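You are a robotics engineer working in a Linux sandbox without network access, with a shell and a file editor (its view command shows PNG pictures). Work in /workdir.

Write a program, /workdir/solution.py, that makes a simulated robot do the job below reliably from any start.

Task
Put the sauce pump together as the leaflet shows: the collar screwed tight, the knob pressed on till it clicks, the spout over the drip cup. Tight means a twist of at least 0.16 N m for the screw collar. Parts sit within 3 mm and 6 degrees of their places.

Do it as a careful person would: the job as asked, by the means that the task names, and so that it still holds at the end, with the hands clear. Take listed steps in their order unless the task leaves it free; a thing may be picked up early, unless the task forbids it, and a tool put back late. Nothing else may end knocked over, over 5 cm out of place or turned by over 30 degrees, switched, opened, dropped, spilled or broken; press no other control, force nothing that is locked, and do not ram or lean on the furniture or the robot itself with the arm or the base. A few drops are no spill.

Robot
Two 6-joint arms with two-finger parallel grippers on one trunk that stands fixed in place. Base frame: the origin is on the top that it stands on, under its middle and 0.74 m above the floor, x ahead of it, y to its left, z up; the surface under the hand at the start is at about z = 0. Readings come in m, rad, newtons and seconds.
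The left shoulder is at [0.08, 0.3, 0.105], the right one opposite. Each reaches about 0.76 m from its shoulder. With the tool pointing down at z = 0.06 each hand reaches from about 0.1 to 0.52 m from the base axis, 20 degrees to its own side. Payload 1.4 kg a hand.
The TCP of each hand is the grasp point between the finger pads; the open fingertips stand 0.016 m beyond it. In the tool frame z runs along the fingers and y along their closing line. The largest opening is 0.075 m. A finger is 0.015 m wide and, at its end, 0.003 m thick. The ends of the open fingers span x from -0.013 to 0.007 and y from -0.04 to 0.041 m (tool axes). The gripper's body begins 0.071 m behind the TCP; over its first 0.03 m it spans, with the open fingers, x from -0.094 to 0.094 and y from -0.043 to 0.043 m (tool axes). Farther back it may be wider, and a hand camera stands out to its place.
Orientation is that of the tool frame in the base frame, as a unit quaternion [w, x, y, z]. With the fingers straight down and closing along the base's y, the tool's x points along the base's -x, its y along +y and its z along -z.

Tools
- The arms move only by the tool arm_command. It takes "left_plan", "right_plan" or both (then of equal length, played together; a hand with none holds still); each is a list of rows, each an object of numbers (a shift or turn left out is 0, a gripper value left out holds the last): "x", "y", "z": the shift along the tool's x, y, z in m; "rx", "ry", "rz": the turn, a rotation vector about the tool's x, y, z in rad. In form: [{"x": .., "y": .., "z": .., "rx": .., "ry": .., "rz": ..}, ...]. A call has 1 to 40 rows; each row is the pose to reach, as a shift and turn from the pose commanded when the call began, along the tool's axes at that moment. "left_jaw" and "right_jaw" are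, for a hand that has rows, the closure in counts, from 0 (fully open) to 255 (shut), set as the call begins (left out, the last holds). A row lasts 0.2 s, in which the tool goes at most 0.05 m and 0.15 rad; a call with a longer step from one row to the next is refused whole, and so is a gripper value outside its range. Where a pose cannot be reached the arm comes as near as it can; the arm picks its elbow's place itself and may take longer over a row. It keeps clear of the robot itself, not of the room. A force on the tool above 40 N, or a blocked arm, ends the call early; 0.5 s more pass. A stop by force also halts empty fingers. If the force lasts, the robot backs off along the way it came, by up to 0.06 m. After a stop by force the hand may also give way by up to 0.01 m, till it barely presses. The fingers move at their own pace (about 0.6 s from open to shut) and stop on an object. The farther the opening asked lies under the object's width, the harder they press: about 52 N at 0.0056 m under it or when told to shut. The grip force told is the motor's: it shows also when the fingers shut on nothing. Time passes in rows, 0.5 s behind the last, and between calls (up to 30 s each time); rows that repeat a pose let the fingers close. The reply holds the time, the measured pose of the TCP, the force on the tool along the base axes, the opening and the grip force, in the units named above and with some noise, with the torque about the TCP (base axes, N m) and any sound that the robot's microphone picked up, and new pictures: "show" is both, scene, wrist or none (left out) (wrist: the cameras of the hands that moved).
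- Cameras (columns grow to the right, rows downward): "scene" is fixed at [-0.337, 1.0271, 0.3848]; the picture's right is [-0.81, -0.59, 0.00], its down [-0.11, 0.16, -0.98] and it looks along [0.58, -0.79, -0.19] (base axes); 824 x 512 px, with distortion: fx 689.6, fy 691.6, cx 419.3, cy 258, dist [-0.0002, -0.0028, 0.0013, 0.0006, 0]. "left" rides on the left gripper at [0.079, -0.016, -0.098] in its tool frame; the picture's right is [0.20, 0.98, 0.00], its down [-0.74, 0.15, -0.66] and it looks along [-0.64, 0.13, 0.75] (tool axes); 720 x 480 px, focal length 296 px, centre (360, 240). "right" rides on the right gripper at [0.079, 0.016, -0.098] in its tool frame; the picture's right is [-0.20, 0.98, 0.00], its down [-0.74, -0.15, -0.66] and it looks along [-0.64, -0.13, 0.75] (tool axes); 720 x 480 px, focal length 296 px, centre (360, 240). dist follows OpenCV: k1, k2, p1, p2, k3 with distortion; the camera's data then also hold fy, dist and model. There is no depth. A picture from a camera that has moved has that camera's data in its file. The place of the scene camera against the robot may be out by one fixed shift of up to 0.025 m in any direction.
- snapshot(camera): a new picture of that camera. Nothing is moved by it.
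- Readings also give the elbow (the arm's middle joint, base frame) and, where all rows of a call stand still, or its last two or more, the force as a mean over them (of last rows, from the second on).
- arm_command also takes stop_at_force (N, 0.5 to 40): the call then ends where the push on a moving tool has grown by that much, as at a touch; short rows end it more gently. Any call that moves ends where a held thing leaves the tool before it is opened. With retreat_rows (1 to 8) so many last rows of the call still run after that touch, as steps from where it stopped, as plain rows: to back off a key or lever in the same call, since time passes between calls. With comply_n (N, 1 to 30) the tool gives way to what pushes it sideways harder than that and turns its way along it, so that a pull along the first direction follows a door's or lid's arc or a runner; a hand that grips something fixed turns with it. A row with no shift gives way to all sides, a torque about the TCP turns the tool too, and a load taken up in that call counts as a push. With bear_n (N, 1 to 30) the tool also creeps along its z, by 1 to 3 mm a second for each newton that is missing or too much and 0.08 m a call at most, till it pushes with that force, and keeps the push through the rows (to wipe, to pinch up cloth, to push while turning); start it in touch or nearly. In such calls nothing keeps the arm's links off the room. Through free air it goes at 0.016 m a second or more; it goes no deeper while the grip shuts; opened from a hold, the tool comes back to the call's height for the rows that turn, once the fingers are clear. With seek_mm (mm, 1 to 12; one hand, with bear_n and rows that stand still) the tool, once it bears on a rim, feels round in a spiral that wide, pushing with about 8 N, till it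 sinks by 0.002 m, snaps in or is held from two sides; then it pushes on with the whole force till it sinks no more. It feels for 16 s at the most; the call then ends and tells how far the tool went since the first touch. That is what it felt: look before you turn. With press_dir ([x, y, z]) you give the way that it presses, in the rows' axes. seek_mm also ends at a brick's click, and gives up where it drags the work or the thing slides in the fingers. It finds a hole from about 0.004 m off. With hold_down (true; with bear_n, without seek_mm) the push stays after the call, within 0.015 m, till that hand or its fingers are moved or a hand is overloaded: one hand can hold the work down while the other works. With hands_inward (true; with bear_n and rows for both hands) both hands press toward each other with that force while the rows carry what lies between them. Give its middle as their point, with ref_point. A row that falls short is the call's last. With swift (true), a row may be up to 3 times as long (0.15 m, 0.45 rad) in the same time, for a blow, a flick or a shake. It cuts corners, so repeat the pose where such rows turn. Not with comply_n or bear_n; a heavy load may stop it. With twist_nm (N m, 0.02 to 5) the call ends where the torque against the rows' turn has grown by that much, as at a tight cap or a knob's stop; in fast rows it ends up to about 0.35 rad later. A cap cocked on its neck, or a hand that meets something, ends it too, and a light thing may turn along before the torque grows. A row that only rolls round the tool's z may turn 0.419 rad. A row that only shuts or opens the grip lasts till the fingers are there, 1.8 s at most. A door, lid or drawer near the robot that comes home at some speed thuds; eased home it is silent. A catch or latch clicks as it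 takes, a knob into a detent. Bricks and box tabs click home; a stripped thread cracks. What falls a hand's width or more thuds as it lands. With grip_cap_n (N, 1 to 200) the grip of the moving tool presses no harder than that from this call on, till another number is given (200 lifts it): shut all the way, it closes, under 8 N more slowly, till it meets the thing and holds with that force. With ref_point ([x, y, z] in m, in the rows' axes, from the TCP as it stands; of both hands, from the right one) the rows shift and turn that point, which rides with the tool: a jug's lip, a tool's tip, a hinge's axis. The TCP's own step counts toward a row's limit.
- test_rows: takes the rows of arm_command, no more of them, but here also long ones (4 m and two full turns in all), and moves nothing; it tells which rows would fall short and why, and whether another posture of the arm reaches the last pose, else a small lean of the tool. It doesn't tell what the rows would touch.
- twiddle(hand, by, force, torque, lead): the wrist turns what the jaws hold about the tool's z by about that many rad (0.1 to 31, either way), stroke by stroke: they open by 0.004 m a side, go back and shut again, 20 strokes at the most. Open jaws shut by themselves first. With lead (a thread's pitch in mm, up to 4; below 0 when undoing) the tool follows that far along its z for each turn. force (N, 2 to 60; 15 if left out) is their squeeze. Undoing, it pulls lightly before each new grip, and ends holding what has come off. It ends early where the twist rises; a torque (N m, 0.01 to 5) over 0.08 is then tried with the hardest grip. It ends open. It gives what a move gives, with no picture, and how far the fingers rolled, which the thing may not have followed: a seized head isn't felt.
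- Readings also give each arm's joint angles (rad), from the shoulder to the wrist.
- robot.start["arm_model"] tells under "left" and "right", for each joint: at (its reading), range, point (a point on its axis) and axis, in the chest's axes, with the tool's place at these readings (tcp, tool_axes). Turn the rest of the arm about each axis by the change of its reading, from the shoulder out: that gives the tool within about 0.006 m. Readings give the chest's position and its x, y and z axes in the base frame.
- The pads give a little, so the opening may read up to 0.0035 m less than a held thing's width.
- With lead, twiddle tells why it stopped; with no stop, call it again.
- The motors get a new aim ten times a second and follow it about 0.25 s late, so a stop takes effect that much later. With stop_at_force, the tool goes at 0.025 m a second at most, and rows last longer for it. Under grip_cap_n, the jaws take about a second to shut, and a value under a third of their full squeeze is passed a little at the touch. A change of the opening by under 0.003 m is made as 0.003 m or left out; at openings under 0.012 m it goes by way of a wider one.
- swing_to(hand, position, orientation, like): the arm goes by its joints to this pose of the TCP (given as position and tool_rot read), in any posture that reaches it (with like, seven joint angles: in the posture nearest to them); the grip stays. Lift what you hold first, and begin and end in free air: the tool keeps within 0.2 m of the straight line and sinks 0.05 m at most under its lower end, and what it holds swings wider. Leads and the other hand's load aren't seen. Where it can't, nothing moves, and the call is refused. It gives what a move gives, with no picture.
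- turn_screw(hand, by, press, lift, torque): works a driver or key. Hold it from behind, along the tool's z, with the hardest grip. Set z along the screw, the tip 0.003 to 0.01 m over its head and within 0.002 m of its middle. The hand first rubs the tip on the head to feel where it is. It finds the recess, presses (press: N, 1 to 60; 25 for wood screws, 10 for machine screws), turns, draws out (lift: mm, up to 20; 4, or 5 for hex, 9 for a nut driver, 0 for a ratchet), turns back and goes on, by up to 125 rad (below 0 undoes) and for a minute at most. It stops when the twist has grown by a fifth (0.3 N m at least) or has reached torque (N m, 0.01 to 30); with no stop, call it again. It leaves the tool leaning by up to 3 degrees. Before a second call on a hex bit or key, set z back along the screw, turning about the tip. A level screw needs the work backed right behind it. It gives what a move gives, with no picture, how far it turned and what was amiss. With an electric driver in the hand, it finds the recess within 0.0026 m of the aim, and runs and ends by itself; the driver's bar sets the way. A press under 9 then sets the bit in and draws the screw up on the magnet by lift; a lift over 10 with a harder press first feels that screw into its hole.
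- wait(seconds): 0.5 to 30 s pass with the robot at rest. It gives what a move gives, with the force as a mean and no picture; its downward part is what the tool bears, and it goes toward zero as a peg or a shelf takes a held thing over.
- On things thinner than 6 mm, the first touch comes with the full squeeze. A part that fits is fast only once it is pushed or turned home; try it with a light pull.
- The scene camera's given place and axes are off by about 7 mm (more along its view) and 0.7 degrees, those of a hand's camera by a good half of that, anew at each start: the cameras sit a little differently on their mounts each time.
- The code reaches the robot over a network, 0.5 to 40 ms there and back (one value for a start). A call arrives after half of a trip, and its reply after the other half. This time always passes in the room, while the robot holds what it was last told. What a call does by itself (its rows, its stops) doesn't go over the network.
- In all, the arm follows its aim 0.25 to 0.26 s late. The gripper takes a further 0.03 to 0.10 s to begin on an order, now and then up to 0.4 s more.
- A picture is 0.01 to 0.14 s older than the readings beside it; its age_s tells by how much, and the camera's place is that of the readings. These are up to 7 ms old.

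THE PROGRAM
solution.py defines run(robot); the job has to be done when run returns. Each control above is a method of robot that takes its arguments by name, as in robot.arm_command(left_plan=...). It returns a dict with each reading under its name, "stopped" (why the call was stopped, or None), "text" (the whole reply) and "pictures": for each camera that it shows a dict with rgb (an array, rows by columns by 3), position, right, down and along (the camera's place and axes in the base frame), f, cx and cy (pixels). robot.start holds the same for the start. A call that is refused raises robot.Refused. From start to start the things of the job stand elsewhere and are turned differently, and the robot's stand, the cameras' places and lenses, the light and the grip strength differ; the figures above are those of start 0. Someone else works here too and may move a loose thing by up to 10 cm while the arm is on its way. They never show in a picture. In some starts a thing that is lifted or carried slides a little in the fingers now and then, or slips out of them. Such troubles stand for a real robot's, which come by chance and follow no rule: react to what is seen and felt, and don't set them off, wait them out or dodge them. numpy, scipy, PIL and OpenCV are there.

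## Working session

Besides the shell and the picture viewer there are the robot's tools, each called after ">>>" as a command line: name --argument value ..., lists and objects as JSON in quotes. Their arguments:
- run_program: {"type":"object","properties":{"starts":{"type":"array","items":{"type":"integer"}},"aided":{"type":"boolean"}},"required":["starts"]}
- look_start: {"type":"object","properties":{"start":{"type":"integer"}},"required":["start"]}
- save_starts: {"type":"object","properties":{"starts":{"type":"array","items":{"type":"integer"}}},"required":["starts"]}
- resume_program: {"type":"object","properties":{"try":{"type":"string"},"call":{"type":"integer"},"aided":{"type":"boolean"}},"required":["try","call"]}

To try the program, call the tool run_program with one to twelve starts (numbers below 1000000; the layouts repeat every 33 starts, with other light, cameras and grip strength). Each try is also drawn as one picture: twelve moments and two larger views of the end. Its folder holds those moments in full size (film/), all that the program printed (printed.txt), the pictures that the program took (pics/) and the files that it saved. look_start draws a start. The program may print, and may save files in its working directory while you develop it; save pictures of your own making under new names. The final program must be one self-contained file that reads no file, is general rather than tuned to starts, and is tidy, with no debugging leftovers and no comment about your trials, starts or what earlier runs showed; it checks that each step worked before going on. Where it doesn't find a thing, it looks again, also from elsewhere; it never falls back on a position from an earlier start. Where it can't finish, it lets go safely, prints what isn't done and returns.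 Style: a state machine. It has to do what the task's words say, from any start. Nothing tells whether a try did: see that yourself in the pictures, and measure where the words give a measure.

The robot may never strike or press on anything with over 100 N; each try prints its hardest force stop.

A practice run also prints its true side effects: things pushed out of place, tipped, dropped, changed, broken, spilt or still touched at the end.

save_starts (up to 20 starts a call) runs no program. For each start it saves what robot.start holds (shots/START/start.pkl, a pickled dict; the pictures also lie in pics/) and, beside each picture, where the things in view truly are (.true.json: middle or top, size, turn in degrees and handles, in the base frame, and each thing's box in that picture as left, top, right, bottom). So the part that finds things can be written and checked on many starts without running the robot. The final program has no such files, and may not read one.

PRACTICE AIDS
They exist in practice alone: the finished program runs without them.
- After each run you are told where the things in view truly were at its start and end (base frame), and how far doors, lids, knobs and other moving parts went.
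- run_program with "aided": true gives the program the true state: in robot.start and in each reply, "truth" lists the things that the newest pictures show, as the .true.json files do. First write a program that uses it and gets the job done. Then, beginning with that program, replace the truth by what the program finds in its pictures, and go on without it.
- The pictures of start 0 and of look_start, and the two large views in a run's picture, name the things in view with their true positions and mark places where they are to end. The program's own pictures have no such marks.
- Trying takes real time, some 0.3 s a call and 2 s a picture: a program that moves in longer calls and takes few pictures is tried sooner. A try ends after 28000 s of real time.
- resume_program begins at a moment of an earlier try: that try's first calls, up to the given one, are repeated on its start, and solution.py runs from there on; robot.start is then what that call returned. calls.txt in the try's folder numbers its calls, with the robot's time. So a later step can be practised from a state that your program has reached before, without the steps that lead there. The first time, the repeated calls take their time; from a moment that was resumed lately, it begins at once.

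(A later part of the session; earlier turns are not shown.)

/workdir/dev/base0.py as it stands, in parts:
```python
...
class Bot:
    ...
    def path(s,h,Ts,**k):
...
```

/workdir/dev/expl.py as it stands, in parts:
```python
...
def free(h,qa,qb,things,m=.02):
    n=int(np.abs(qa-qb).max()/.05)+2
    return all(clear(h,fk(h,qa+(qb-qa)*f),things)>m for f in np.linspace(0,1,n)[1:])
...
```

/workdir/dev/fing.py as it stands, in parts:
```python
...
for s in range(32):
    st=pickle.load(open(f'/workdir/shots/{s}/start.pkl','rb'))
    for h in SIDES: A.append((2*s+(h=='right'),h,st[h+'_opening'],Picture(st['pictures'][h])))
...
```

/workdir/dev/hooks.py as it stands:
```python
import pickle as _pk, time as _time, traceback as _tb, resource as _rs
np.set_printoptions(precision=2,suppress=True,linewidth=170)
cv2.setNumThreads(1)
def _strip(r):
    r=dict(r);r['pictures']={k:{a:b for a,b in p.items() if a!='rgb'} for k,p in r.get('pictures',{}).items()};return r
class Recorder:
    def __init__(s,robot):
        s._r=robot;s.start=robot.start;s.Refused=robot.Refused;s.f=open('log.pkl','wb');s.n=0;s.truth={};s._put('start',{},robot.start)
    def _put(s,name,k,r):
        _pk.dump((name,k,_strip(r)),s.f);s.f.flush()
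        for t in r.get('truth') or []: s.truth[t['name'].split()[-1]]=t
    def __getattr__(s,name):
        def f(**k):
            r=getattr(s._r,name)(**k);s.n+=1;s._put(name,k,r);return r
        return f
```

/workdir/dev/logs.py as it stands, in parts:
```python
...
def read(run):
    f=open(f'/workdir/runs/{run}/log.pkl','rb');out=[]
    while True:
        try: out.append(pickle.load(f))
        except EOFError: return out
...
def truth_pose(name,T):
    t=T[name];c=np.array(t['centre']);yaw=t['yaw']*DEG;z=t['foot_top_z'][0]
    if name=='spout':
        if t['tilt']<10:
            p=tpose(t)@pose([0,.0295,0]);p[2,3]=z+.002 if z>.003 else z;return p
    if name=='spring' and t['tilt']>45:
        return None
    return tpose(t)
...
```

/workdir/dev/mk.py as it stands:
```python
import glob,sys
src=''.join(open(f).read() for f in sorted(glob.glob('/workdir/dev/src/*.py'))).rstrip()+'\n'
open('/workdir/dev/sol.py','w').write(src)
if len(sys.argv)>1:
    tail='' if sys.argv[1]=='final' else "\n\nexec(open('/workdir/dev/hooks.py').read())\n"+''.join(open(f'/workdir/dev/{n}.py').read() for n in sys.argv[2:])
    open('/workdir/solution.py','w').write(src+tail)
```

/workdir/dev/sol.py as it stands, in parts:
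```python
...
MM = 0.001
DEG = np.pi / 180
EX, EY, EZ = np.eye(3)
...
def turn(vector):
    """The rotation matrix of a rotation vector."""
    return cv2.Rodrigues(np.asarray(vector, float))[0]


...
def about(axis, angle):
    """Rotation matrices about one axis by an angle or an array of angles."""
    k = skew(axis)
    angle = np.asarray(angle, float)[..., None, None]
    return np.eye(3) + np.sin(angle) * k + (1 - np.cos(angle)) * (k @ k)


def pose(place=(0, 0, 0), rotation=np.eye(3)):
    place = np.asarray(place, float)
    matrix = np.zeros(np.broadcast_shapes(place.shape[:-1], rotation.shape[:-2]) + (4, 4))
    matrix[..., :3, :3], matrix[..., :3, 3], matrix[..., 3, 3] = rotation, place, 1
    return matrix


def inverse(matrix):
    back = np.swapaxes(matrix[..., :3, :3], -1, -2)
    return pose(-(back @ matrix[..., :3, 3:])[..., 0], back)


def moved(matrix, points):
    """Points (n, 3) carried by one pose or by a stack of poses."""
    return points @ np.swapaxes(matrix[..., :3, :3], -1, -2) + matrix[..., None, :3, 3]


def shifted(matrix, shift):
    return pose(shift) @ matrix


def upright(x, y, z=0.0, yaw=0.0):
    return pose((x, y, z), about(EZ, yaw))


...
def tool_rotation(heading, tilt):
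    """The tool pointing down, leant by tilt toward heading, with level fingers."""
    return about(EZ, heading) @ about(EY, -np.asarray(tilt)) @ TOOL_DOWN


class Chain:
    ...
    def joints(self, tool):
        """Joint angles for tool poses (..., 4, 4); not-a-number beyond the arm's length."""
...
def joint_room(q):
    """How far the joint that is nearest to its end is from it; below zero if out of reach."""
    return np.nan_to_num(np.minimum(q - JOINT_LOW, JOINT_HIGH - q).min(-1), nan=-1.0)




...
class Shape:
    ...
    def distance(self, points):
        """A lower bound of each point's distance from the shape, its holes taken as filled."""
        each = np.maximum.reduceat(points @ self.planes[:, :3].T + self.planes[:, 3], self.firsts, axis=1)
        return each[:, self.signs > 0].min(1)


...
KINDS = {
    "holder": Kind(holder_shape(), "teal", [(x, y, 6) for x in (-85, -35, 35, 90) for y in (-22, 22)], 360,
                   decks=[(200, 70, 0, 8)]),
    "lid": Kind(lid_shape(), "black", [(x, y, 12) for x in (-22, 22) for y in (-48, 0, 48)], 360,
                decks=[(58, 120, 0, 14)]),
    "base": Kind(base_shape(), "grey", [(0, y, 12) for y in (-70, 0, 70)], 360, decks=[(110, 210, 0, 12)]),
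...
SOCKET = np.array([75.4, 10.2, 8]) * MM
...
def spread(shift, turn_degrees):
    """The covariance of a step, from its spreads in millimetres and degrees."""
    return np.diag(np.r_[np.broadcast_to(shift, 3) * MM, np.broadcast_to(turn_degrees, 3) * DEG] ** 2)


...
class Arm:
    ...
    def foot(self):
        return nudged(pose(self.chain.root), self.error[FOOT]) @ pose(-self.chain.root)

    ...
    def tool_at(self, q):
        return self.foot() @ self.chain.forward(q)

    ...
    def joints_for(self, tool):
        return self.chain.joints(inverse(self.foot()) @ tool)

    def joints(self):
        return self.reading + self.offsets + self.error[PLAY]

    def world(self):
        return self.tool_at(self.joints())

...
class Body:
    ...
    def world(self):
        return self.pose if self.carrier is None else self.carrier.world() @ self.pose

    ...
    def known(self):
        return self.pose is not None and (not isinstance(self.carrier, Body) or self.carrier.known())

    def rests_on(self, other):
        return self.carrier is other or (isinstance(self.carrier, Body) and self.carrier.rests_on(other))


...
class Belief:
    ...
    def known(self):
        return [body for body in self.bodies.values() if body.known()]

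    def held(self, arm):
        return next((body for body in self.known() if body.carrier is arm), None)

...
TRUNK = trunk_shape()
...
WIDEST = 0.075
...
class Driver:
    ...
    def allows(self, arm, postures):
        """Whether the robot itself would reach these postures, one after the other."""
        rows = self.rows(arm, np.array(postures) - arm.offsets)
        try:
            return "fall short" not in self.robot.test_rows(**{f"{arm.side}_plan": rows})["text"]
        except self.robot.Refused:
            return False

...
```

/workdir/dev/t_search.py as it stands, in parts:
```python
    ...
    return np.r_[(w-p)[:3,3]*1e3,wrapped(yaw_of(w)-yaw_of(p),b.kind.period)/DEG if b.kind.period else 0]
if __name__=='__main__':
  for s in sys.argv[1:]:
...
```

```bash
cd /workdir/dev; python - <<'EOF'
from logs import *
# truth for all layouts, for offline planning
A={}
for s in range(32):
    T={}
    for c in ('scene','left','right'):
        for a in json.load(open(f'/workdir/shots/{s}/pics/000_{c}.true.json'))['things']: T[a['name'].split()[-1]]=a
    for r in glob.glob(f'/workdir/runs/014_start{s}'):
        for _,_,rep in read(os.path.basename(r)):
            for t in rep.get('truth') or []: T.setdefault(t['name'].split()[-1],t)
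    A[s]=T
    miss=[n for n in KINDS if n not in T]
    if miss: print(s,miss,end='; ')
pickle.dump(A,open('layouts.pkl','wb'))
EOF
cat > src/h_room.py <<'EOF'
# ---------------------------------------------------------------------------
# Room: what the arms must keep clear of, and routes between two postures.
# ---------------------------------------------------------------------------

MARGIN = 22 * MM
AROUND_THINGS = 0.17
FINGER_BALLS = np.array([(x, radius + aside, z, radius) for z, radius, aside, xs in (
    (12.5, 1.5, 0, (-4.5, 0.5, 5.5)), (7, 2, 0, (-7, 0, 5)), (0, 2.5, 0, (-13, -4, 5)), (-9, 3.5, 0, (-19, -7, 4)),
    (-20, 5.5, 0, (-27, -12, 3)), (-33, 8, 0, (-40, -20, 1)), (-48, 12, 1, (-58, -30, -2)), (-60, 11, 3, (-85,)))
    for x in xs]) * MM
PALM_BALLS = np.array([(x, y, -77, 18) for x in (-82, -55, -30, -4) for y in (-46, -15, 15, 46)]
                      + [(-45, 0, -108, 40), (15, 0, -112, 18), (42, -6, -112, 16), (79, -16, -112, 30)]) * MM
LINK_BALLS = [(link, np.array([x, 0, z]) * MM, radius * MM) for link, x, z, radius in (
    (0, 0, -70, 50), (0, 15, -5, 55), (1, 20, 60, 45), (1, 20, 125, 40), (1, 20, 190, 45), (1, 20, 264, 52),
    (2, 70, 310, 50), (2, 135, 324, 38), (2, 200, 324, 38), (2, 265, 324, 48), (3, 339, 360, 46), (4, 355, 324, 44))]


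def outward(arm, point):
    return np.arctan2(*(point - arm.chain.root)[1::-1])


def ring_posture(arm, bearing, radius, height, tilt, roll=0.0, lean=0.0):
    """A posture round the arm's own foot; angles are in degrees and mirrored for the right arm."""
    bearing, roll, lean = arm.chain.sign * DEG * np.array([bearing, roll, lean])
    rotation = tool_rotation(bearing, tilt * DEG) @ about(EX, lean) @ about(EZ, roll)
    place = arm.chain.root * [1, 1, 0] + [radius * np.cos(bearing), radius * np.sin(bearing), height]
    return arm.joints_for(pose(place, rotation))


def ease(q):
    """The room that postures leave to the joints' ends and to the stretched elbow."""
    return np.minimum(joint_room(q), np.nan_to_num(q[..., 2] - 0.55))


@functools.lru_cache(maxsize=None)
def load_balls(shape):
    balls = np.r_[np.c_[shape.points, np.abs(shape.radii)], np.pad(np.concatenate(shape.hulls), ((0, 0), (0, 1)))]
    balls = balls[np.argsort(-np.linalg.norm(balls[:, :3] - shape.middle, axis=1) - balls[:, 3])]
    return balls[np.unique(np.floor(balls[:, :3] / (shape.reach / 2.5)), axis=0, return_index=True)[1]]


class Room:
    """Walls are not seen: the arms keep to where the robot stands and where things of the job are."""

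    def __init__(self, belief):
        self.belief = belief
        self.ground = [(x, y) for x in (-0.25, 0.5) for y in (-0.41, 0.41)]
        for arm in belief.arms.values():
            centres, radii = self.balls(arm, arm.joints()[None], arm.opening)
            for centre, radius in zip(centres[0], radii):
                self.widen(centre, radius)

    def widen(self, centre, radius):
        points = np.r_[self.ground, centre[:2] + radius * about(EZ, np.arange(8) * np.pi / 4)[:, :2, 0]]
        hull = ConvexHull(points)
        self.ground, self.fence = points[hull.vertices], hull.equations

    def open_up(self):
        for body in self.belief.known():
            if body.name != "leaflet":
                self.widen(moved(body.world(), body.shape.middle[None])[0], AROUND_THINGS)

    @staticmethod
    def hand_balls(arm, opening):
        fingers = FINGER_BALLS + [0, opening / 2, 0, 0]
        return np.r_[fingers, fingers * [1, -1, 1, 1], PALM_BALLS * [1, arm.chain.sign, 1, 1]]

    def balls(self, arm, q, opening, load=None):
        """The balls that make up an arm in some postures: its links, its hand and its load."""
        links, hand = [arm.foot() @ link for link in arm.chain.links(q)], self.hand_balls(arm, opening)
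        if load is not None:
            balls = load_balls(load.shape)
            hand = np.r_[hand, np.c_[moved(load.pose, balls[:, :3]), balls[:, 3]]]
        centres = [moved(links[link], (arm.chain.root + centre)[None]) for link, centre, _ in LINK_BALLS]
        return (np.concatenate(centres + [moved(links[-1] @ arm.chain.tool, hand[:, :3])], axis=1),
                np.r_[[radius for _, _, radius in LINK_BALLS], hand[:, 3]])

    @staticmethod
    def gap(centres, radii, shape, place):
        """The clearance between a shape and each set of balls, as far as it is under 40 mm."""
        local = moved(inverse(place), centres.reshape(-1, 3)).reshape(centres.shape)
        gaps = np.maximum(shape.low - local, local - shape.high).max(2) - radii
        rows, columns = np.nonzero(gaps < 0.04)
        for first in range(0, len(rows), 8000):
            some = rows[first:first + 8000], columns[first:first + 8000]
            gaps[some] = np.maximum(gaps[some], shape.distance(local[some]) - radii[some[1]])
        return gaps.min(1)

    def clearances(self, arm, q, opening, load=None, near=(), without=(), alone=False):
        """For each posture, the clearance from the table and the near things, and that from all else."""
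        if len(q) > 600:
            return np.concatenate([self.clearances(arm, q[k:k + 600], opening, load, near, without, alone)
                                   for k in range(0, len(q), 600)], axis=1)
        all_centres, all_radii = self.balls(arm, q, opening, load)
        centres, radii, hand = all_centres[:, 5:], all_radii[5:], slice(len(LINK_BALLS), None)
        close = (centres[..., 2] - radii).min(1)
        far = np.minimum(MARGIN - ((centres[..., :2] @ self.fence[:, :2].T + self.fence[:, 2]).max(2) + radii).max(1),
                         self.gap(centres, radii, TRUNK, np.eye(4)))
        for body in self.belief.known():
            if not body.rests_on(arm) and body not in without:
                gaps = self.gap(centres, radii, body.shape, body.world())
                close, far = (np.minimum(close, gaps), far) if body in near else (close, np.minimum(far, gaps))
        pairs = [(all_centres[:, hand], all_radii[hand], all_centres[:, :5], all_radii[:5])]
        for other in self.belief.arms.values():
            if other is not arm:
                others, other_radii = self.balls(other, other.joints()[None], other.opening)
                big = np.flatnonzero(other_radii > 5 * MM)[:2 if alone else None]
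                pairs.append((centres[:, radii > 5 * MM], radii[radii > 5 * MM], others[:, big], other_radii[big]))
        for a, a_radii, b, b_radii in pairs:
            squares = (a ** 2).sum(2)[..., None] + (b ** 2).sum(2)[:, None] - 2 * a @ np.swapaxes(b, 1, 2)
            far = np.minimum(far, (np.sqrt(np.abs(squares)) - a_radii[:, None] - b_radii).min((1, 2)))
        return np.array([close, far])

    def raised(self, arm, q):
        """Postures above this one, leant outward or drawn in as far as the height needs."""
        tool, high = arm.tool_at(q), ring_posture(arm, 0, 0.25, 0.28, 30)
        way = about(EZ, outward(arm, tool[:3, 3]))
        tools = np.array([pose(tool[:3, 3] + way @ [-back, 0, up], turn(-lean * DEG * way[:, 1]) @ tool[:3, :3])
                          for up, lean in ((0.025, 0), (0.03, 8), (0.06, 0), (0.06, 15), (0.1, 10), (0.1, 25),
                                           (0.15, 20), (0.15, 35), (0.2, 40)) for back in (-0.06, 0, 0.05, 0.12)])
        blends = [q + part * (high - q) * [0, 1, 1, 1, 1, 0] for part in (0.3, 0.6, 1)]
        postures = np.r_[q[None], arm.joints_for(tools), blends]
        return postures[np.r_[True, ease(postures[1:]) > 0.03]]

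    def routes(self, arm, goal, opening):
        """Ways to a posture, each as the postures to pass; the short and clear ones come first."""
        start, load = arm.joints(), self.belief.held(arm)
        ends = np.array([start, goal])
        end_places, end_gaps = arm.tool_at(ends)[:, :3, 3], self.clearances(arm, ends, opening, load).min(0)

        def lack(a, b):
            count = int(np.max(np.abs(b - a) @ [0.4, 0.4, 0.4, 0.25, 0.2, 0.12]) / 0.025) + 3
            q = (a[:, None] + np.linspace(0, 1, count)[:, None] * (b - a)[:, None]).reshape(-1, 6)
            away = np.linalg.norm(arm.tool_at(q)[:, None, :3, 3] - end_places, axis=2)
            need = np.minimum((end_gaps - MM + 0.3 * away).min(1), MARGIN)
            return (need - self.clearances(arm, q, opening, load).min(0)).reshape(len(a), -1).max(1).clip(0)

        def length(a, b):
            return np.linalg.norm((b - a) * [1, 1, 1, 0.6, 0.6, 0.3], axis=-1)

        if not lack(ends[:1], ends[1:])[0]:
            yield [goal]
        stops = []
        for end in ends:
            postures = self.raised(arm, end)
            stops.append((postures, lack(np.tile(end, (len(postures), 1)), postures)))
        (firsts, first_lack), (lasts, last_lack) = stops
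        i, j = np.indices((len(firsts), len(lasts))).reshape(2, -1)
        lacks = np.maximum(first_lack[i], last_lack[j])
        lengths = 1.2 * (length(start, firsts[i]) + length(lasts[j], goal)) + length(firsts[i], lasts[j])
        order, fair = np.argsort(lengths + 300 * lacks), []
        for some in (order[:20], order[20:100], order[100:500:5]):
            if len(some):
                lacks[some] = np.maximum(lacks[some], lack(firsts[i[some]], lasts[j[some]]))
                yield from ([firsts[i[k]], lasts[j[k]], goal] for k in some[lacks[some] == 0][:4])
                fair += [k for k in some if 0 < lacks[k] < 0.5 * MARGIN]
        yield from ([firsts[i[k]], lasts[j[k]], goal] for k in sorted(fair, key=lambda k: lacks[k])[:4])


EOF
cat > src/i_planner.py <<'EOF'
# ---------------------------------------------------------------------------
# Planner: which hand takes a part, and how, so that it can also put it in.
# ---------------------------------------------------------------------------

HOVER = 9 * MM
STANDOFF = 45 * MM
ROUND = (0,)
ACROSS = (90, 270)


def holds(points, azimuths, width, depths=(0, 4, 7, 10), tilts=np.arange(-45, 61, 7.5), leans=(0,), cost=0.0):
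    """Ways to hold a part: the tool's pose on it, the width between the pads, and a cost.

    The pads meet the part at a point that lies some depth beyond the TCP.
    """
    found = []
    for point, azimuth, depth, tilt, lean in itertools.product(points, azimuths, depths, tilts, leans):
        rotation = about(EY, lean * DEG) @ tool_rotation(azimuth * DEG, tilt * DEG)
        price = cost + 0.6 * (depth / 10) ** 2 + ((tilt - 5) / 35) ** 2 + (lean / 35) ** 2
        found.append((pose((np.array(point) - depth * rotation[:, 2]) * MM, rotation), width * MM, price))
    return found


class Step:
    """One step of the leaflet. Lengths are in millimetres.

    seat: where the part ends on its carrier. entry: how far above that it first meets the opening.
    drops: how far above the seat the hand may let go. over_rod: it is threaded over the plunger's rod.
    """

    def __init__(self, name, carrier, seat, entry, drops, squeeze, mass, ways, over_rod=False):
        self.name, self.carrier, self.over_rod = name, carrier, over_rod
        self.seat, self.entry, self.drops = pose(np.array(seat) * MM), entry * MM, np.array(drops) * MM
        self.squeeze, self.weight = squeeze, 9.81 * mass
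        self.grips, self.widths, self.costs = (np.array(column) for column in zip(*ways))
        period = KINDS[name].period or 15 * DEG
        self.twins = pose(rotation=about(EZ, np.arange(round(2 * np.pi / period)) * period))


STEPS = [
    Step("cup", "base", (0, -66.7, 12), 6.2, (0, 1.5), 20, 0.02,
         holds([(0, 0, 15)], (90,), 57.5, depths=(4, 6, 8, 10))),
    Step("jar", "base", (0, 30, 12), 25, (0,), 25, 0.1,
         holds([(0, 0, 80)], (90,), 57.8, (0,)) + holds([(0, y, z) for y in (-20, 0, 20) for z in (65, 88)],
                                                       (90,), 57.8, (0,), cost=0.5)),
    Step("lid", "jar", (0, 0, 92), 8, (0, 1.5, 3.5), 40, 0.05,
         holds([(0, 0, 11)], ACROSS, 58, depths=(8, 9.5, 11))),
    Step("barrel", "lid", (0, 22, -72), 86, (0,), 50, 0.1,
         holds([(0, 0, 99)], range(0, 90, 15), 31, depths=(7, 8.5, 10, 11.5))),
    Step("ball", "barrel", (0, 0, 8), 96, (96, 98), 20, 0.01, holds([(0, 0, 8)], ROUND, 15.6, depths=(7, 8.5, 10))),
    Step("spring", "barrel", (0, 0, 20), 84, (38, 44, 50, 58, 66), 15, 0.01,
         holds([(0, 0, 50), (0, 0, 40)], ROUND, 22.6)),
    Step("plunger", "barrel", (0, 0, 80), 24, (0,), 40, 0.05, holds([(0, 0, 62), (0, 0, 46)], ROUND, 10, (0,))),
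    Step("collar", "barrel", (0, 0, 98), 67, (0,), 50, 0.02, holds([(0, 0, 10)], ROUND, 42, depths=(5, 7, 9)), True),
    Step("ring", "collar", (0, 0, 17.5), 55, (0, 10, 20), 20, 0.01,
         holds([(0, 0, 7.5)], ROUND, 25.7, depths=(7, 8.5, 10)), True),
    Step("knob", "plunger", (0, 0, 78), 7, (0,), 50, 0.02, holds([(0, 0, 19.5)], ROUND, 39.2), True),
    Step("spout", "lid", (0, -34, -72), 86, (0,), 50, 0.06,
         holds([(0, 0, 108)], range(0, 360, 15), 12, depths=(0, 5), tilts=np.arange(0, 76, 7.5))
         + holds([(0, -16, 132), (0, -34, 132)], ACROSS, 12, (0,), np.arange(-45, 46, 15), range(-45, 46, 15), 0.5)),
]


def spare(width):
    """How wide the fingers open round a part."""
    return min(width + 22 * MM, WIDEST)


class Plan:
    """One carry: the hand, its grip on the part, and the part's twin pose that it takes hold of."""

    def __init__(self, cost, arm, grip, width, twin, relay=None):
        self.cost, self.arm, self.grip, self.width, self.twin, self.relay = cost, arm, grip, width, twin, relay


class Planner:
    def __init__(self, belief, room):
        self.belief, self.room, self.bodies = belief, room, belief.bodies

    def seat(self, step):
        return self.bodies[step.carrier].world() @ step.seat

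    def rise(self, body, place):
        """How far a part must go straight up to come free."""
        holder = self.bodies["holder"]
        x, y, _ = (inverse(holder.world()) @ place)[:3, 3] if holder.known() else (1, 1, 1)
        return (62 if body.name == "spout" else 30 if abs(x) < 0.11 and abs(y) < 0.04 else 18) * MM

    def prices(self, arm, body, grips, widths, places, rise, near, exact=True):
        """What it costs to hold a part with each grip at each place, to come and go, and to lift it."""
        tools = places[None] @ grips[:, None]
        q = arm.joints_for(np.array([tools, shifted(tools, rise / 2 * EZ), shifted(tools, rise * EZ),
                                     tools @ pose(-STANDOFF / 2 * EZ), tools @ pose(-STANDOFF * EZ)]))
        room = ease(q).min(0)
        prices = np.where(room > 0.025, 3 * np.clip(1 - room / 0.15, 0, 1) ** 2, np.inf)
        prices += np.nan_to_num(0.1 * q[0, ..., 5] ** 2 + 0.5 * (q[0, ..., 4] - np.pi / 2) ** 2
                                + 1.5 * np.clip(1.2 - q[0, ..., 2], 0, 1))
        for width in np.unique(widths) if exact else ():
            i, j = np.nonzero(np.isfinite(prices) & (widths == width)[:, None])
            for stage, opening in ((0, spare(width)), (0, width), (1, width), (2, width), (3, spare(width)),
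                                   (4, spare(width))):
                if len(i):
                    close, far = self.room.clearances(arm, q[stage, i, j], opening, None, near, [body], alone=True)
                    price = np.where((close > MM) & (far > 4 * MM), 0.8 * np.clip(1 - far / 0.02, 0, 1) ** 2
                                     + 0.15 * np.clip(1 - close / 0.004, 0, 1), np.inf)
                    prices[i, j] += price
                    i, j = i[np.isfinite(price)], j[np.isfinite(price)]
        return prices

    def fitting(self, arm, step):
        """The cost of each grip, without those in which the hand meets the part amiss."""
        costs, shape = step.costs.copy(), KINDS[step.name].shape
        for width in np.unique(step.widths):
            for opening, back in ((width + 3 * MM, 0), (spare(width), STANDOFF / 3), (spare(width), STANDOFF / 1.5)):
                balls, some = self.room.hand_balls(arm, opening), np.flatnonzero(step.widths == width)
                centres = moved(step.grips[some], balls[:, :3] - back * EZ)
                costs[some[self.room.gap(centres, balls[:, 3], shape, np.eye(4)) < 0.7 * MM]] = np.inf
        return costs

    def twins(self, step):
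        if step.name == "spring":
            return np.r_[step.twins, step.twins @ pose((0, 0, 0.062), about(EX, np.pi))]
        return step.twins

    def resting(self, arm, step, grips, widths, place, exact=True):
        """The prices of holding a part that rests at a place, for each grip and twin."""
        body = self.bodies[step.name]
        near = [each for each in self.belief.known() if each.name == "holder"]
        return self.prices(arm, body, grips, widths, place @ self.twins(step), self.rise(body, place), near, exact)

    def seating(self, arm, step, grips, widths):
        """The prices of putting a part in, for each grip, twin and drop."""
        base, places = self.bodies["base"], self.seat(step) @ step.twins
        near = [each for each in self.belief.known() if each is base or each.rests_on(base)]
        return np.stack([self.prices(arm, self.bodies[step.name], grips, widths, shifted(places, drop * EZ),
                                     step.entry + HOVER + 5 * MM - drop, near) + 0.25 * k
                         for k, drop in enumerate(step.drops)], axis=2)

    def relays(self, body):
        """Where a part may be put down on its way: a free spot, or for the spout its socket."""
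        yaws = np.arange(0, body.kind.period or 1e-3, 30 * DEG)
        if body.name == "spout":
            return [self.bodies["holder"].world() @ upright(*SOCKET, yaw) for yaw in yaws]
        spots = np.array(list(itertools.product(np.arange(0.14, 0.46, 0.03), np.arange(-0.42, 0.43, 0.03), [0.005])))
        things = [(each.shape, each.world()) for each in self.belief.known() if each is not body] + [(TRUNK, np.eye(4))]
        gaps = np.min([self.room.gap(spots[:, None], np.zeros(1), *thing) for thing in things], axis=0)
        radius = np.linalg.norm(np.concatenate(body.shape.hulls)[:, :2], axis=1).max()
        return [upright(x, y, 0, yaw) for x, y, _ in spots[gaps > radius + 0.025] for yaw in yaws]

    def plans(self, step):
        """The ways to bring a part on, the best first: straight to its seat, or else by way of a relay."""
        body, twins, takes, puts, plans = self.bodies[step.name], self.twins(step), [], [], []
        for arm in self.belief.arms.values():
            costs = self.fitting(arm, step)
            grips, widths, costs = (column[np.isfinite(costs)] for column in (step.grips, step.widths, costs))
            take, put = self.resting(arm, step, grips, widths, body.world()), self.seating(arm, step, grips, widths)
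            total = costs + take.min(1) + put.min((1, 2))
            plans += [Plan(total[k], arm, grips[k], widths[k], twins[take[k].argmin()])
                      for k in np.argsort(total)[:12] if np.isfinite(total[k])]
            for ends, prices in ((takes, take.min(1)), (puts, put.min((1, 2)))):
                best = [k for k in np.argsort(costs + prices)[:40] if np.isfinite(prices[k])]
                if best:
                    ends.append((arm, grips[best], widths[best], (costs + prices)[best], take[best].argmin(1)))
        if takes and puts and min([plan.cost for plan in plans], default=np.inf) > 4:
            def via(place, ends, exact):
                return [costs + self.resting(arm, step, grips, widths, place, exact).min(1)
                        for arm, grips, widths, costs, _ in ends]

            def rough(place):
                return sum(min(map(min, via(place, ends, False))) for ends in (takes, puts))

            places = self.relays(body)
            for place in sorted(places[::len(places) // 150 + 1], key=rough)[:12]:
                onward = min(map(min, via(place, puts, True)))
                for (arm, grips, widths, _, twin), prices in zip(takes, via(place, takes, True)):
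                    k = prices.argmin()
                    if np.isfinite(prices[k] + onward):
                        plans.append(Plan(prices[k] + onward + 2.5, arm, grips[k], widths[k], twins[twin[k]], place))
        return sorted(plans, key=lambda plan: plan.cost)


EOF
python mk.py; cat > t_plan.py <<'EOF'
from logs import *
A=pickle.load(open('layouts.pkl','rb'))
def setup(s):
    T=A[s];B=Belief(pickle.load(open(f'/workdir/shots/{s}/start.pkl','rb')))
    for n,b in B.bodies.items():
        if n in T:
            p=truth_pose(n,T)
            if p is None: p=upright(*T[n]['centre'][:2],0,T[n]['yaw']*DEG)@b.kind.rests[1]
            B.put(b,None,p,spread(1,1))
    R=Room(B);R.open_up();return B,R,Planner(B,R)
if __name__=='__main__':
  for s in map(int,sys.argv[1:]):
    B,R,P=setup(s);out=[];t=time.time()
    if not B.bodies['base'].known(): continue
    for st in STEPS:
        b=B.bodies[st.name]
        if b.known() and (st.name!='spout' or B.bodies['holder'].known()):
            pl=P.plans(st)
            if pl:
                p=pl[0];tilt=np.arctan2(-p.grip[2,0],-p.grip[2,2])/DEG
                out.append('%s %s%.1f/%d%s'%(st.name[:3],p.arm.side[0],p.cost,tilt,'*' if p.relay is not None else ''))
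            else: out.append(st.name[:3]+' NONE')
        B.put(b,B.bodies[st.carrier],st.seat,spread(1,1))
    print(s,'%ds'%(time.time()-t),' '.join(out),flush=True)
EOF
export OMP_NUM_THREADS=1; timeout 550 python t_plan.py 0 1 2 3 4 5 > /tmp/a.txt 2>&1 & timeout 550 python t_plan.py 7 8 9 10 11 31 > /tmp/b.txt 2>&1; wait; cat /tmp/a.txt /tmp/b.txt
```

```text
2 ['ball']; 6 ['knob', 'ball']; 7 ['leaflet']; 15 ['spring']; 17 ['ring']; 18 ['knob']; 19 ['ring', 'collar']; 21 ['ring', 'ball']; 24 ['collar']; 26 ['barrel']; 29 ['plunger']; 30 ['ball']; 0 5s cup r1.4/22 jar l0.0/7 lid l4.9/7* bar l0.9/22 bal l0.9/14 spr l3.7/-45 plu r0.6/29 col r1.2/29 rin r1.5/29 kno l0.5/29 spo r6.9/29*
1 5s cup r1.7/-7 jar l0.3/14 lid l2.7/-14 bar r2.1/37 bal l2.6/22 spr l0.8/22 plu l0.6/29 col l1.0/22 rin l1.7/29 kno r1.4/37 spo r0.9/29
2 4s cup l1.0/-7 jar l0.1/7 lid l1.8/22 bar l1.3/29 spr r2.6/-22 plu r0.3/22 col r3.2/-37 rin l2.1/22 kno l1.5/45 spo r1.1/37
3 5s cup l0.6/0 jar l0.1/7 lid l1.7/14 bar l1.5/29 bal l1.3/22 spr l1.5/37 plu l0.3/22 col l0.7/22 rin l2.4/-29 kno r1.6/45 spo r1.9/14
4 5s cup l0.6/0 jar l0.0/7 lid l4.7/-7* bar l0.9/22 bal r3.8/-29 spr r0.8/22 plu r0.3/22 col l0.7/22 rin r2.0/29 kno r0.5/29 spo r1.8/15
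5 3s cup r3.0/-7 jar r1.0/29 lid l4.6/7* bar r1.4/29 bal r1.1/22 spr r2.0/29 plu r0.4/22 col r1.1/29 rin r1.5/29 kno r0.7/29 spo r2.7/45
7 4s cup l1.1/0 jar l0.3/14 lid l1.1/7 bar l0.9/22 bal l0.8/14 spr l0.7/14 plu l0.2/14 col l3.0/-29 rin l1.1/22 kno l1.4/22 spo l2.7/29
8 6s cup l0.6/7 jar l0.1/7 lid l4.8/-7* bar l0.9/22 bal r1.3/14 spr r0.9/22 plu r0.3/22 col l0.8/22 rin r1.2/22 kno r0.6/29 spo r0.7/29
9 5s cup NONE jar r0.0/7 lid r2.3/7 bar r1.2/22 bal r4.1/-29 spr r0.7/14 plu r0.5/29 col r0.9/22 rin r3.4/29 kno r0.5/29 spo r1.9/29
10 6s cup l0.5/7 jar l0.1/7 lid l4.8/0* bar l1.4/22 bal l1.5/14 spr l1.0/22 plu r0.3/22 col l3.2/45 rin r2.2/29 kno l0.5/29 spo r5.5/14*
11 4s cup r0.8/7 jar r0.2/14 lid l5.3/-7* bar r1.3/29 bal NONE spr r0.9/22 plu r0.5/29 col r1.4/29 rin r1.5/29 kno r0.9/29 spo r1.3/37
31 8s cup l0.8/14 jar l0.6/22 lid l4.9/-7* bar l0.9/22 bal l1.4/14 spr l0.7/14 plu l0.1/14 col r4.8/-22* rin l1.2/22 kno l0.6/29 spo l2.0/29
```

```bash
cd /workdir/dev; export OMP_NUM_THREADS=1; timeout 550 python t_plan.py 6 12 13 14 15 16 17 18 19 20 > /tmp/a.txt 2>&1 & timeout 550 python t_plan.py 21 22 23 24 25 26 27 28 29 30 > /tmp/b.txt 2>&1; wait; cat /tmp/a.txt /tmp/b.txt; python - <<'EOF'
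import pickle
A=pickle.load(open('/workdir/dev/layouts.pkl','rb'))
for s in (9,11): print(s,{n:(*t['centre'][:2],t['yaw']) for n,t in A[s].items()})
EOF
```

```text
6 4s cup NONE jar l0.2/7 lid l2.9/14 bar l1.2/22 spr r2.5/37 plu l0.3/22 col l0.7/22 rin r1.5/29 spo r5.9/14*
12 4s cup l0.6/-7 jar l0.1/7 lid l1.6/7 bar l1.5/29 bal l1.5/22 spr l0.8/22 plu r1.6/37 col l1.1/29 rin l1.6/29 kno l0.9/37 spo r3.6/30
13 4s cup l0.6/0 jar l0.2/14 lid l1.7/14 bar l1.0/22 bal l1.6/29 spr l0.9/14 plu l0.1/14 col r3.2/45 rin l1.3/22 kno l2.8/45 spo r2.0/29
14 5s cup NONE jar l0.6/22 lid l1.3/7 bar l0.9/22 bal NONE spr l0.7/14 plu l1.4/22 col l0.8/22 rin l1.2/22 kno l0.6/29 spo r2.7/14
15 4s cup l0.5/0 jar l0.3/22 lid l1.4/7 bar l0.9/22 bal l1.2/22 plu l1.4/14 col l0.8/22 rin r4.4/0* kno r1.9/45 spo l1.8/15
16 5s cup l0.6/0 jar l0.4/22 lid l2.2/14 bar l1.3/22 bal l2.6/37 spr l1.5/37 plu r0.3/22 col r1.1/29 rin l1.2/22 kno r0.6/29 spo r1.4/29
17 4s cup l0.6/0 jar l0.1/14 lid l2.8/7 bar l1.0/22 bal l0.8/14 spr l1.2/29 plu l0.3/22 col l1.4/29 kno l0.5/29 spo l1.7/15
18 3s cup r1.2/22 jar l2.5/45 lid r1.5/7 bar l2.1/45 bal r1.8/14 spr r0.7/14 plu r0.1/14 col r0.8/22 rin r1.8/22 spo r0.6/29
19 3s cup r2.0/29 jar l3.6/0* lid r1.5/7 bar r0.9/22 bal r0.9/14 spr r1.0/14 plu r0.3/14 kno r2.3/29 spo r0.6/29
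20 5s cup l0.7/0 jar l0.8/22 lid l2.8/-22 bar l1.7/37 bal r1.3/22 spr l1.2/29 plu r0.5/29 col r2.7/-29 rin r1.7/29 kno r0.8/29 spo r0.6/29
21 3s cup l0.7/-7 jar l0.1/14 lid l1.5/7 bar l0.9/22 spr l1.0/22 plu l0.6/22 col l2.2/-29 kno l2.1/45 spo l1.5/15
22 5s cup NONE jar l2.6/7* lid r1.2/7 bar r1.0/22 bal r1.3/14 spr NONE plu r1.1/14 col r0.7/22 rin r1.3/22 kno r0.7/29 spo r5.9/0*
23 6s cup l0.6/7 jar l0.4/7 lid l4.3/-22 bar l1.1/22 bal l0.8/14 spr r0.7/14 plu r0.1/14 col r0.9/22 rin r1.2/22 kno r0.7/29 spo r5.4/14*
24 4s cup l0.7/0 jar l1.6/29 lid l1.2/7 bar l0.9/22 bal r3.8/37 spr l1.1/22 plu r1.8/45 rin l1.2/22 kno l0.5/29 spo l1.9/29
25 6s cup r0.6/0 jar l0.1/7 lid l5.7/29* bar l1.1/22 bal r4.3/0* spr r1.1/22 plu r0.4/22 col l0.7/22 rin l1.2/22 kno l0.7/29 spo r1.4/29
26 5s cup r0.7/7 jar l0.7/22 lid l4.4/0* bal r2.3/-22 spr r0.9/14 plu r0.2/14 col r1.4/22 rin r1.2/22 kno l3.3/52 spo r0.6/29
27 8s cup l0.6/0 jar l0.8/14 lid l4.6/0* bar l0.9/22 bal l2.0/29 spr l0.7/14 plu l1.2/-22 col r3.7/0* rin r4.5/0* kno l2.1/45 spo l1.4/29
28 4s cup r1.8/-7 jar r0.0/7 lid r2.2/7 bar r1.0/22 bal r0.9/14 spr r0.7/14 plu r0.1/14 col r3.4/-29 rin r1.2/22 kno r0.6/29 spo r5.4/14*
29 5s cup l0.7/0 jar l0.1/7 lid l4.8/0* bar l1.4/29 bal l1.4/22 spr r1.7/29 col l0.9/22 rin r1.7/29 kno l0.5/29 spo r1.3/29
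30 4s cup r1.0/14 jar r1.5/29 lid l4.1/7* bar r0.9/22 spr r0.7/14 plu r0.1/14 col r0.8/22 rin r1.2/22 kno r0.5/29 spo r0.6/29
9 {'base': (0.229, -0.3, -91.0), 'jar': (0.264, 0.051, 157.0), 'cup': (0.027, -0.132, 127.0), 'lid': (0.289, -0.112, -82.0), 'barrel': (0.164, -0.169, 107.0), 'ball': (0.134, -0.393, 68.0), 'spring': (0.19, -0.594, 34.0), 'plunger': (0.261, -0.567, -162.0), 'ring': (0.375, -0.379, 156.0), 'spout': (0.349, -0.611, -84.0), 'collar': (0.169, -0.45, -5.0), 'knob': (0.114, -0.679, 59.0), 'leaflet': (0.522, -0.361, -89.0), 'holder': (0.359, -0.535, -84.0)}
11 {'base': (0.394, -0.081, -6.0), 'jar': (0.208, -0.179, -10.0), 'cup': (0.057, 0.142, 74.0), 'lid': (0.134, -0.02, -68.0), 'barrel': (0.321, 0.131, -67.0), 'ball': (0.478, -0.295, 163.0), 'spring': (0.191, -0.519, 178.0), 'plunger': (0.493, -0.357, -8.0), 'ring': (0.265, -0.287, 4.0), 'spout': (0.356, -0.457, -95.0), 'collar': (0.136, -0.455, 62.0), 'knob': (0.241, -0.41, -8.0), 'holder': (0.38, -0.383, -95.0), 'leaflet': (0.589, -0.099, -92.0)}
```

```bash
cd /workdir/dev; cat > t_why.py <<'EOF'
from t_plan import *
for s,name in [(6,'cup'),(9,'cup'),(14,'cup'),(22,'cup'),(11,'ball'),(14,'ball'),(22,'spring')]:
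    B,R,P=setup(s)
    for st in STEPS:
        b=B.bodies[st.name]
        if st.name==name: break
        B.put(b,B.bodies[st.carrier],st.seat,spread(1,1))
    c=b.world()[:3,3]
    print(s,name,A[s][name]['centre'],A[s][name]['yaw'],[(o.name,int(1e3*o.shape.distance(moved(inverse(o.world()),c[None]))[0])) for o in B.known() if o is not b and o.shape.distance(moved(inverse(o.world()),c[None]))[0]<.1])
    for arm in B.arms.values():
        k=np.isfinite(P.fitting(arm,st));g,w=st.grips[k],st.widths[k]
        r=P.resting(arm,st,g,w,b.world(),False);e=P.resting(arm,st,g,w,b.world());p=P.seating(arm,st,g,w)
        i,j=np.nonzero(np.isfinite(r));msg=''
        if len(i):
            q=arm.joints_for((b.world()@P.twins(st))[j]@g[i]);cl=R.clearances(arm,q,spare(w[0]),None,[B.bodies['holder']],[b],True);ok=cl[0]>MM
            msg='best far %.1f (close ok %d)'%(1e3*cl[1][ok].max() if ok.any() else -99,ok.sum())
        print('   ',arm.side,k.sum(),'ik',np.isfinite(r).sum(),'clear',np.isfinite(e).sum(),'seat',np.isfinite(p).sum(),msg)
EOF
OMP_NUM_THREADS=1 python t_why.py
```

```text
6 cup [0.173, 0.27, 0.01] 85.0 [('jar', 90), ('barrel', 93)]
    left 60 ik 51 clear 0 seat 25 best far -4.9 (close ok 44)
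    right 60 ik 0 clear 0 seat 15 
9 cup [0.027, -0.132, 0.01] 127.0 []
    left 60 ik 36 clear 16 seat 0 best far 18.5 (close ok 28)
    right 60 ik 84 clear 44 seat 0 best far 21.8 (close ok 76)
14 cup [0.157, 0.338, 0.01] -36.0 [('base', 93)]
    left 60 ik 69 clear 0 seat 41 best far -4.0 (close ok 61)
    right 60 ik 8 clear 0 seat 7 best far -99.0 (close ok 0)
22 cup [0.121, 0.004, 0.01] 32.0 [('barrel', 76)]
    left 60 ik 44 clear 0 seat 0 best far -5.2 (close ok 36)
    right 60 ik 50 clear 0 seat 30 best far -3.8 (close ok 39)
11 ball [0.478, -0.295, 0.008] 163.0 [('holder', 54), ('base', 99), ('leaflet', 5), ('plunger', 51)]
    left 45 ik 0 clear 0 seat 128 
    right 45 ik 497 clear 0 seat 165 best far -8.6 (close ok 43)
14 ball [0.337, -0.026, 0.008] 105.0 [('holder', 13)]
    left 45 ik 488 clear 0 seat 273 best far -99.0 (close ok 0)
    right 45 ik 532 clear 0 seat 41 best far -99.0 (close ok 0)
22 spring [0.445, -0.36, 0.011] -78.0 [('holder', 4), ('leaflet', 82)]
    left 120 ik 19 clear 0 seat 379 best far -99.0 (close ok 0)
    right 120 ik 358 clear 0 seat 1242 best far 7.0 (close ok 4)
```

```bash
cd /workdir/dev; cat > selfc.py <<'EOF'
def run(robot):
    B=Belief(robot.start);D=Driver(robot,B);arm=B.arms['right'];arm.error[:]=0;R=Room(B);rng=np.random.default_rng(0);out=[]
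    while len(out)<420:
        if len(out)<300:
            r=rng.uniform(.05,.2);bear=rng.uniform(-70,40);z=rng.uniform(.015,.2) if rng.random()<.5 else rng.uniform(.015,.05)
        else: r=rng.uniform(.17,.33);bear=rng.uniform(-110,-60);z=rng.uniform(.015,.2)
        a=(rng.uniform(-30,25),rng.uniform(-115,115),rng.uniform(-10,10))
        q=ring_posture(arm,bear,r,z,*a);q0=ring_posture(arm,bear*(len(out)<300)-50*(len(out)>=300),r+.1,z,*a);q1=ring_posture(arm,bear/2,.3,.1,0,a[1]/2)
        if min(ease(q),ease(q0))<.03: continue
        far=R.clearances(arm,q[None],.075)[1,0]
        if not -.04<far<.012: continue
        try: t=robot.test_rows(right_plan=D.rows(arm,[q1,q0,q]))['text']
        except robot.Refused as e: continue
        out.append((q,far,t))
    _pk.dump(out,open('out.pkl','wb'))
EOF
python mk.py dev selfc
```

```text
(no output)
```

>>> run_program --starts '[9]' --aided true

```text
start 9: the program ran to its end; ended at 14 s after 420 calls; force stops 0; side effects: none; picture: runs/015_start9/film.png
truly, at the start (base frame, m): pump base middle [0.229, -0.3, 0.019], turned -91.0 degrees; sauce jar middle [0.264, 0.051, 0.05], turned 157.0 degrees; drip cup middle [0.027, -0.132, 0.01], turned 127.0 degrees; pump lid middle [0.289, -0.112, 0.007], turned -82.0 degrees; pump barrel middle [0.164, -0.169, 0.052], turned 107.0 degrees; valve ball middle [0.134, -0.393, 0.008], turned 68.0 degrees; pump spring middle [0.19, -0.594, 0.031], turned 34.0 degrees; pump plunger middle [0.261, -0.567, 0.043], turned -162.0 degrees; portion ring middle [0.375, -0.379, 0.007], turned 156.0 degrees; pump spout middle [0.349, -0.611, 0.077], turned -84.0 degrees; screw collar middle [0.169, -0.45, 0.009], turned -5.0 degrees; pump knob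 middle [0.114, -0.679, 0.014], turned 59.0 degrees; leaflet middle [0.522, -0.361, 0.133], turned -89.0 degrees; drying holder middle [0.359, -0.535, 0.029], turned -84.0 degrees
truly, at the end (base frame, m): pump base middle [0.229, -0.3, 0.019], turned -91.0 degrees; sauce jar middle [0.264, 0.051, 0.05], turned 157.0 degrees; drip cup middle [0.027, -0.132, 0.01], turned 127.0 degrees; pump lid middle [0.289, -0.112, 0.007], turned -82.0 degrees; pump barrel middle [0.164, -0.169, 0.052], turned 107.0 degrees; valve ball middle [0.134, -0.393, 0.008], turned 68.0 degrees; pump spring middle [0.19, -0.594, 0.031], turned 34.0 degrees; pump plunger middle [0.261, -0.567, 0.043], turned -162.0 degrees; portion ring middle [0.375, -0.379, 0.007], turned 156.0 degrees; pump spout middle [0.349, -0.611, 0.077], turned -84.0 degrees; screw collar middle [0.169, -0.45, 0.009], turned -5.0 degrees; pump knob middle [0.114, -0.679, 0.014], turned 59.0 degrees; leaflet middle [0.522, -0.361, 0.133], turned -89.0 degrees; drying holder middle [0.359, -0.535, 0.029], turned -84.0 degrees
```

```bash
cd /workdir/dev; python - <<'EOF'
from logs import *
import re,collections
O=pickle.load(open('../runs/015_start9/out.pkl','rb'))
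print(collections.Counter(re.sub(r'[\d.]+','#',t)[:170] for q,f,t in O).most_common(5))
print([t for q,f,t in O if 'fall short' in t][:2])
for part in (O[:300],O[300:]):
  f=np.array([o[1] for o in part])*1e3;bad=np.array(['fall short' in o[2] for o in part])
  print([(lo,int(((f>=lo)&(f<lo+5)).sum()),int(bad[(f>=lo)&(f<lo+5)].sum())) for lo in range(-40,12,5)])
EOF
```

```text
[('every row is in reach', 204), ("right hand would fall short: row # (row #: the arm would meet the robot's body; short by # m and # rad; no clear posture reaches the last pose from here; it does with the", 114), ("right hand would fall short: row # (row #: the arm would meet the robot's body; short by # m and # rad; no clear posture reaches the last pose from here)", 82), ('right hand would fall short: row # (row #: joint # at its end (# is at the shoulder); short by # m and # rad; no clear posture reaches the last pose from here; it does wi', 9), ('right hand would fall short: row # (row #: joint # at its end (# is at the shoulder); short by # m and # rad; another posture of the arm reaches the last pose)', 6)]
["right hand would fall short: row 3 (row 3: the arm would meet the robot's body; short by 0.037 m and 0.0 rad; no clear posture reaches the last pose from here; it does with the tool turned by [-0.279, 0.436, 0.0] rad about the base axes)", "right hand would fall short: row 3 (row 3: the arm would meet the robot's body; short by 0.02 m and 0.0 rad; no clear posture reaches the last pose from here; it does with the tool turned by [-0.454, 0.244, 0.087] rad about the base axes)"]
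[(-40, 39, 30), (-35, 39, 30), (-30, 33, 28), (-25, 19, 14), (-20, 37, 25), (-15, 27, 16), (-10, 26, 14), (-5, 21, 2), (0, 28, 1), (5, 18, 2), (10, 13, 1)]
[(-40, 10, 10), (-35, 8, 7), (-30, 15, 11), (-25, 13, 8), (-20, 16, 8), (-15, 16, 4), (-10, 10, 2), (-5, 13, 2), (0, 6, 1), (5, 12, 0), (10, 1, 0)]
```

```bash
cd /workdir/dev; cat > t_self.py <<'EOF'
from logs import *
from scipy.optimize import minimize
O=pickle.load(open('../runs/015_start9/out.pkl','rb'))
B=Belief(pickle.load(open('../shots/9/start.pkl','rb')));arm=B.arms['right'];arm.error[:]=0;R=Room(B)
def data(part):
    part=[o for o in part if 'in reach' in o[2] or "row 3 (row 3: the arm would meet" in o[2]]
    return np.array([o[0] for o in part]),np.array(['meet' in o[2] for o in part])
q,bad=data(O[:300]);C,r=R.balls(arm,q,.075);n=len(LINK_BALLS);H=C[:,n:];hr=r[n:]
g=np.linalg.norm(H[:,:,None]-C[:,None,:5],axis=3)-hr[:,None]-r[:5]
grp=np.r_[np.zeros(2*len(FINGER_BALLS),int),[1]*16,2,3,4,5]
k=g.reshape(len(q),-1).argmin(1);hi,bi=grp[k//5],k%5;m=g.min((1,2))*1e3
for h in range(6):
    for b in range(5):
        s=(hi==h)&(bi==b)
        if s.sum()>2: print('hand',h,'link',b,'ok',np.sort(m[s&~bad]).astype(int)[:9],'bad',np.sort(m[s&bad]).astype(int)[-9:])
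def model(p):
    links=arm.chain.links(q);cs=[moved(links[l],(arm.chain.root+c+np.array([p[5+i],0,0])*MM+np.array([0,0,p[10+i]])*MM)[None]) for i,(l,c,_) in enumerate(LINK_BALLS[:5])]
    hb=R.hand_balls(arm,.075).copy();hb[-1,:]+=p[15:19]*MM;hb[grp==1,3]+=p[19]*MM;hb[grp==1,1]*=1+p[20]/46
    H=moved(links[-1]@arm.chain.tool,hb[:,:3])
    g=np.linalg.norm(H[:,:,None]-np.concatenate(cs,1)[:,None],axis=3)-hb[:,3,None]-r[:5]-p[:5]*MM
    return g.min((1,2))*1e3
f=lambda p:np.logaddexp(0,np.where(bad,1,-1)*model(p)/2).sum()+(p**2).sum()/300
p=minimize(f,np.zeros(21),method='Powell',options=dict(maxfev=6000)).x;m=model(p);print(p.round(),f(p));print('ok',np.sort(m[~bad])[:12].round(),'bad',np.sort(m[bad])[-12:].round())
q,bad=data(O[300:]);C,r=R.balls(arm,q,.075)
d=np.array([TRUNK.distance(c)-r for c in C]);m=d.min(1)*1e3;k=d.argmin(1);z=C[np.arange(len(k)),k]
for b in (0,1): print(b,[(int(m[i]),int(k[i]-n-40),int(z[i,2]*1e3)) for i in np.argsort(m) if bad[i]==b and m[i]<12][:40 if not b else 0] or [(int(m[i]),int(k[i]-n-40),int(z[i,2]*1e3)) for i in np.argsort(-m) if bad[i]==b][:30])
EOF
OMP_NUM_THREADS=1 python t_self.py
```

```text
hand 0 link 1 ok [-4 -4 -3 -3  0  1  2  3  4] bad [-5 -5 -5 -2 -2  3  8 11 20]
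hand 1 link 1 ok [-5 -1  0  0  2  2  3  3  5] bad [-15  -9  -7  -6  -5  -1   0   2  33]
hand 5 link 1 ok [-16 -15 -10 -10  -8  -7  -4  -4  -3] bad [-31 -29 -28 -27 -23 -22 -15 -13 -12]
hand 5 link 2 ok [-15 -14 -11 -10 -10  -8  -7  -5  -2] bad [-19 -18 -16 -13 -12 -11 -10  -9  -8]
hand 5 link 3 ok [10 12 18 48 70] bad [-31 -27 -17 -12]
[  4.  -2.   1.   2.  -0.   4.   0.  -1.   1.  -0.  -8.  -6. -15.  -0.  -0.   4.   1.  -0. -13.  -6.  10.] 67.04518984178675
ok [-2. -2. -2. -1. -1. -1. -1. -1. -0.  0.  0.  0.] bad [-1. -0. -0.  0.  1.  2.  2.  3. 11. 12. 21. 31.]
0 [(-30, -19, 101), (-23, -19, 117), (-22, 23, 127), (-21, -52, 34), (-21, -52, 34), (-21, -52, 34), (-21, -52, 34), (-21, -52, 34), (-21, -52, 34), (-21, -52, 34), (-21, -52, 34), (-21, -52, 34), (-21, -52, 34), (-21, -52, 34), (-21, -52, 34), (-21, -52, 34), (-21, -52, 34), (-21, -52, 34), (-21, -52, 34), (-21, -52, 34), (-21, -52, 34), (-21, -52, 34), (-21, -52, 34), (-21, -52, 34), (-21, -52, 34), (-21, -52, 34), (-21, -52, 34), (-21, -52, 34), (-21, -52, 34), (-21, -52, 34), (-21, -52, 34), (-21, -52, 34), (-21, -52, 34), (-21, -52, 34), (-21, -52, 34), (-21, -52, 34), (-21, -52, 34), (-21, -52, 34), (-21, -52, 34), (-21, -52, 34)]
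1 [(-21, -52, 34), (-21, -52, 34), (-21, -52, 34), (-21, -52, 34), (-21, -52, 34), (-21, -52, 34), (-21, -52, 34), (-21, -52, 34), (-21, -52, 34), (-21, -52, 34), (-21, -52, 34), (-22, -42, 275), (-23, 4, 197), (-24, -19, 116), (-25, -38, 157), (-25, 12, 98), (-26, 6, 225), (-26, 7, 288), (-26, 4, 94), (-27, 6, 120), (-27, -20, 109), (-27, 23, 153), (-30, 12, 165), (-30, 13, 169), (-31, 5, 168), (-31, 16, 112), (-33, 6, 279), (-34, -19, 100), (-35, 18, 112), (-35, -16, 51)]
```

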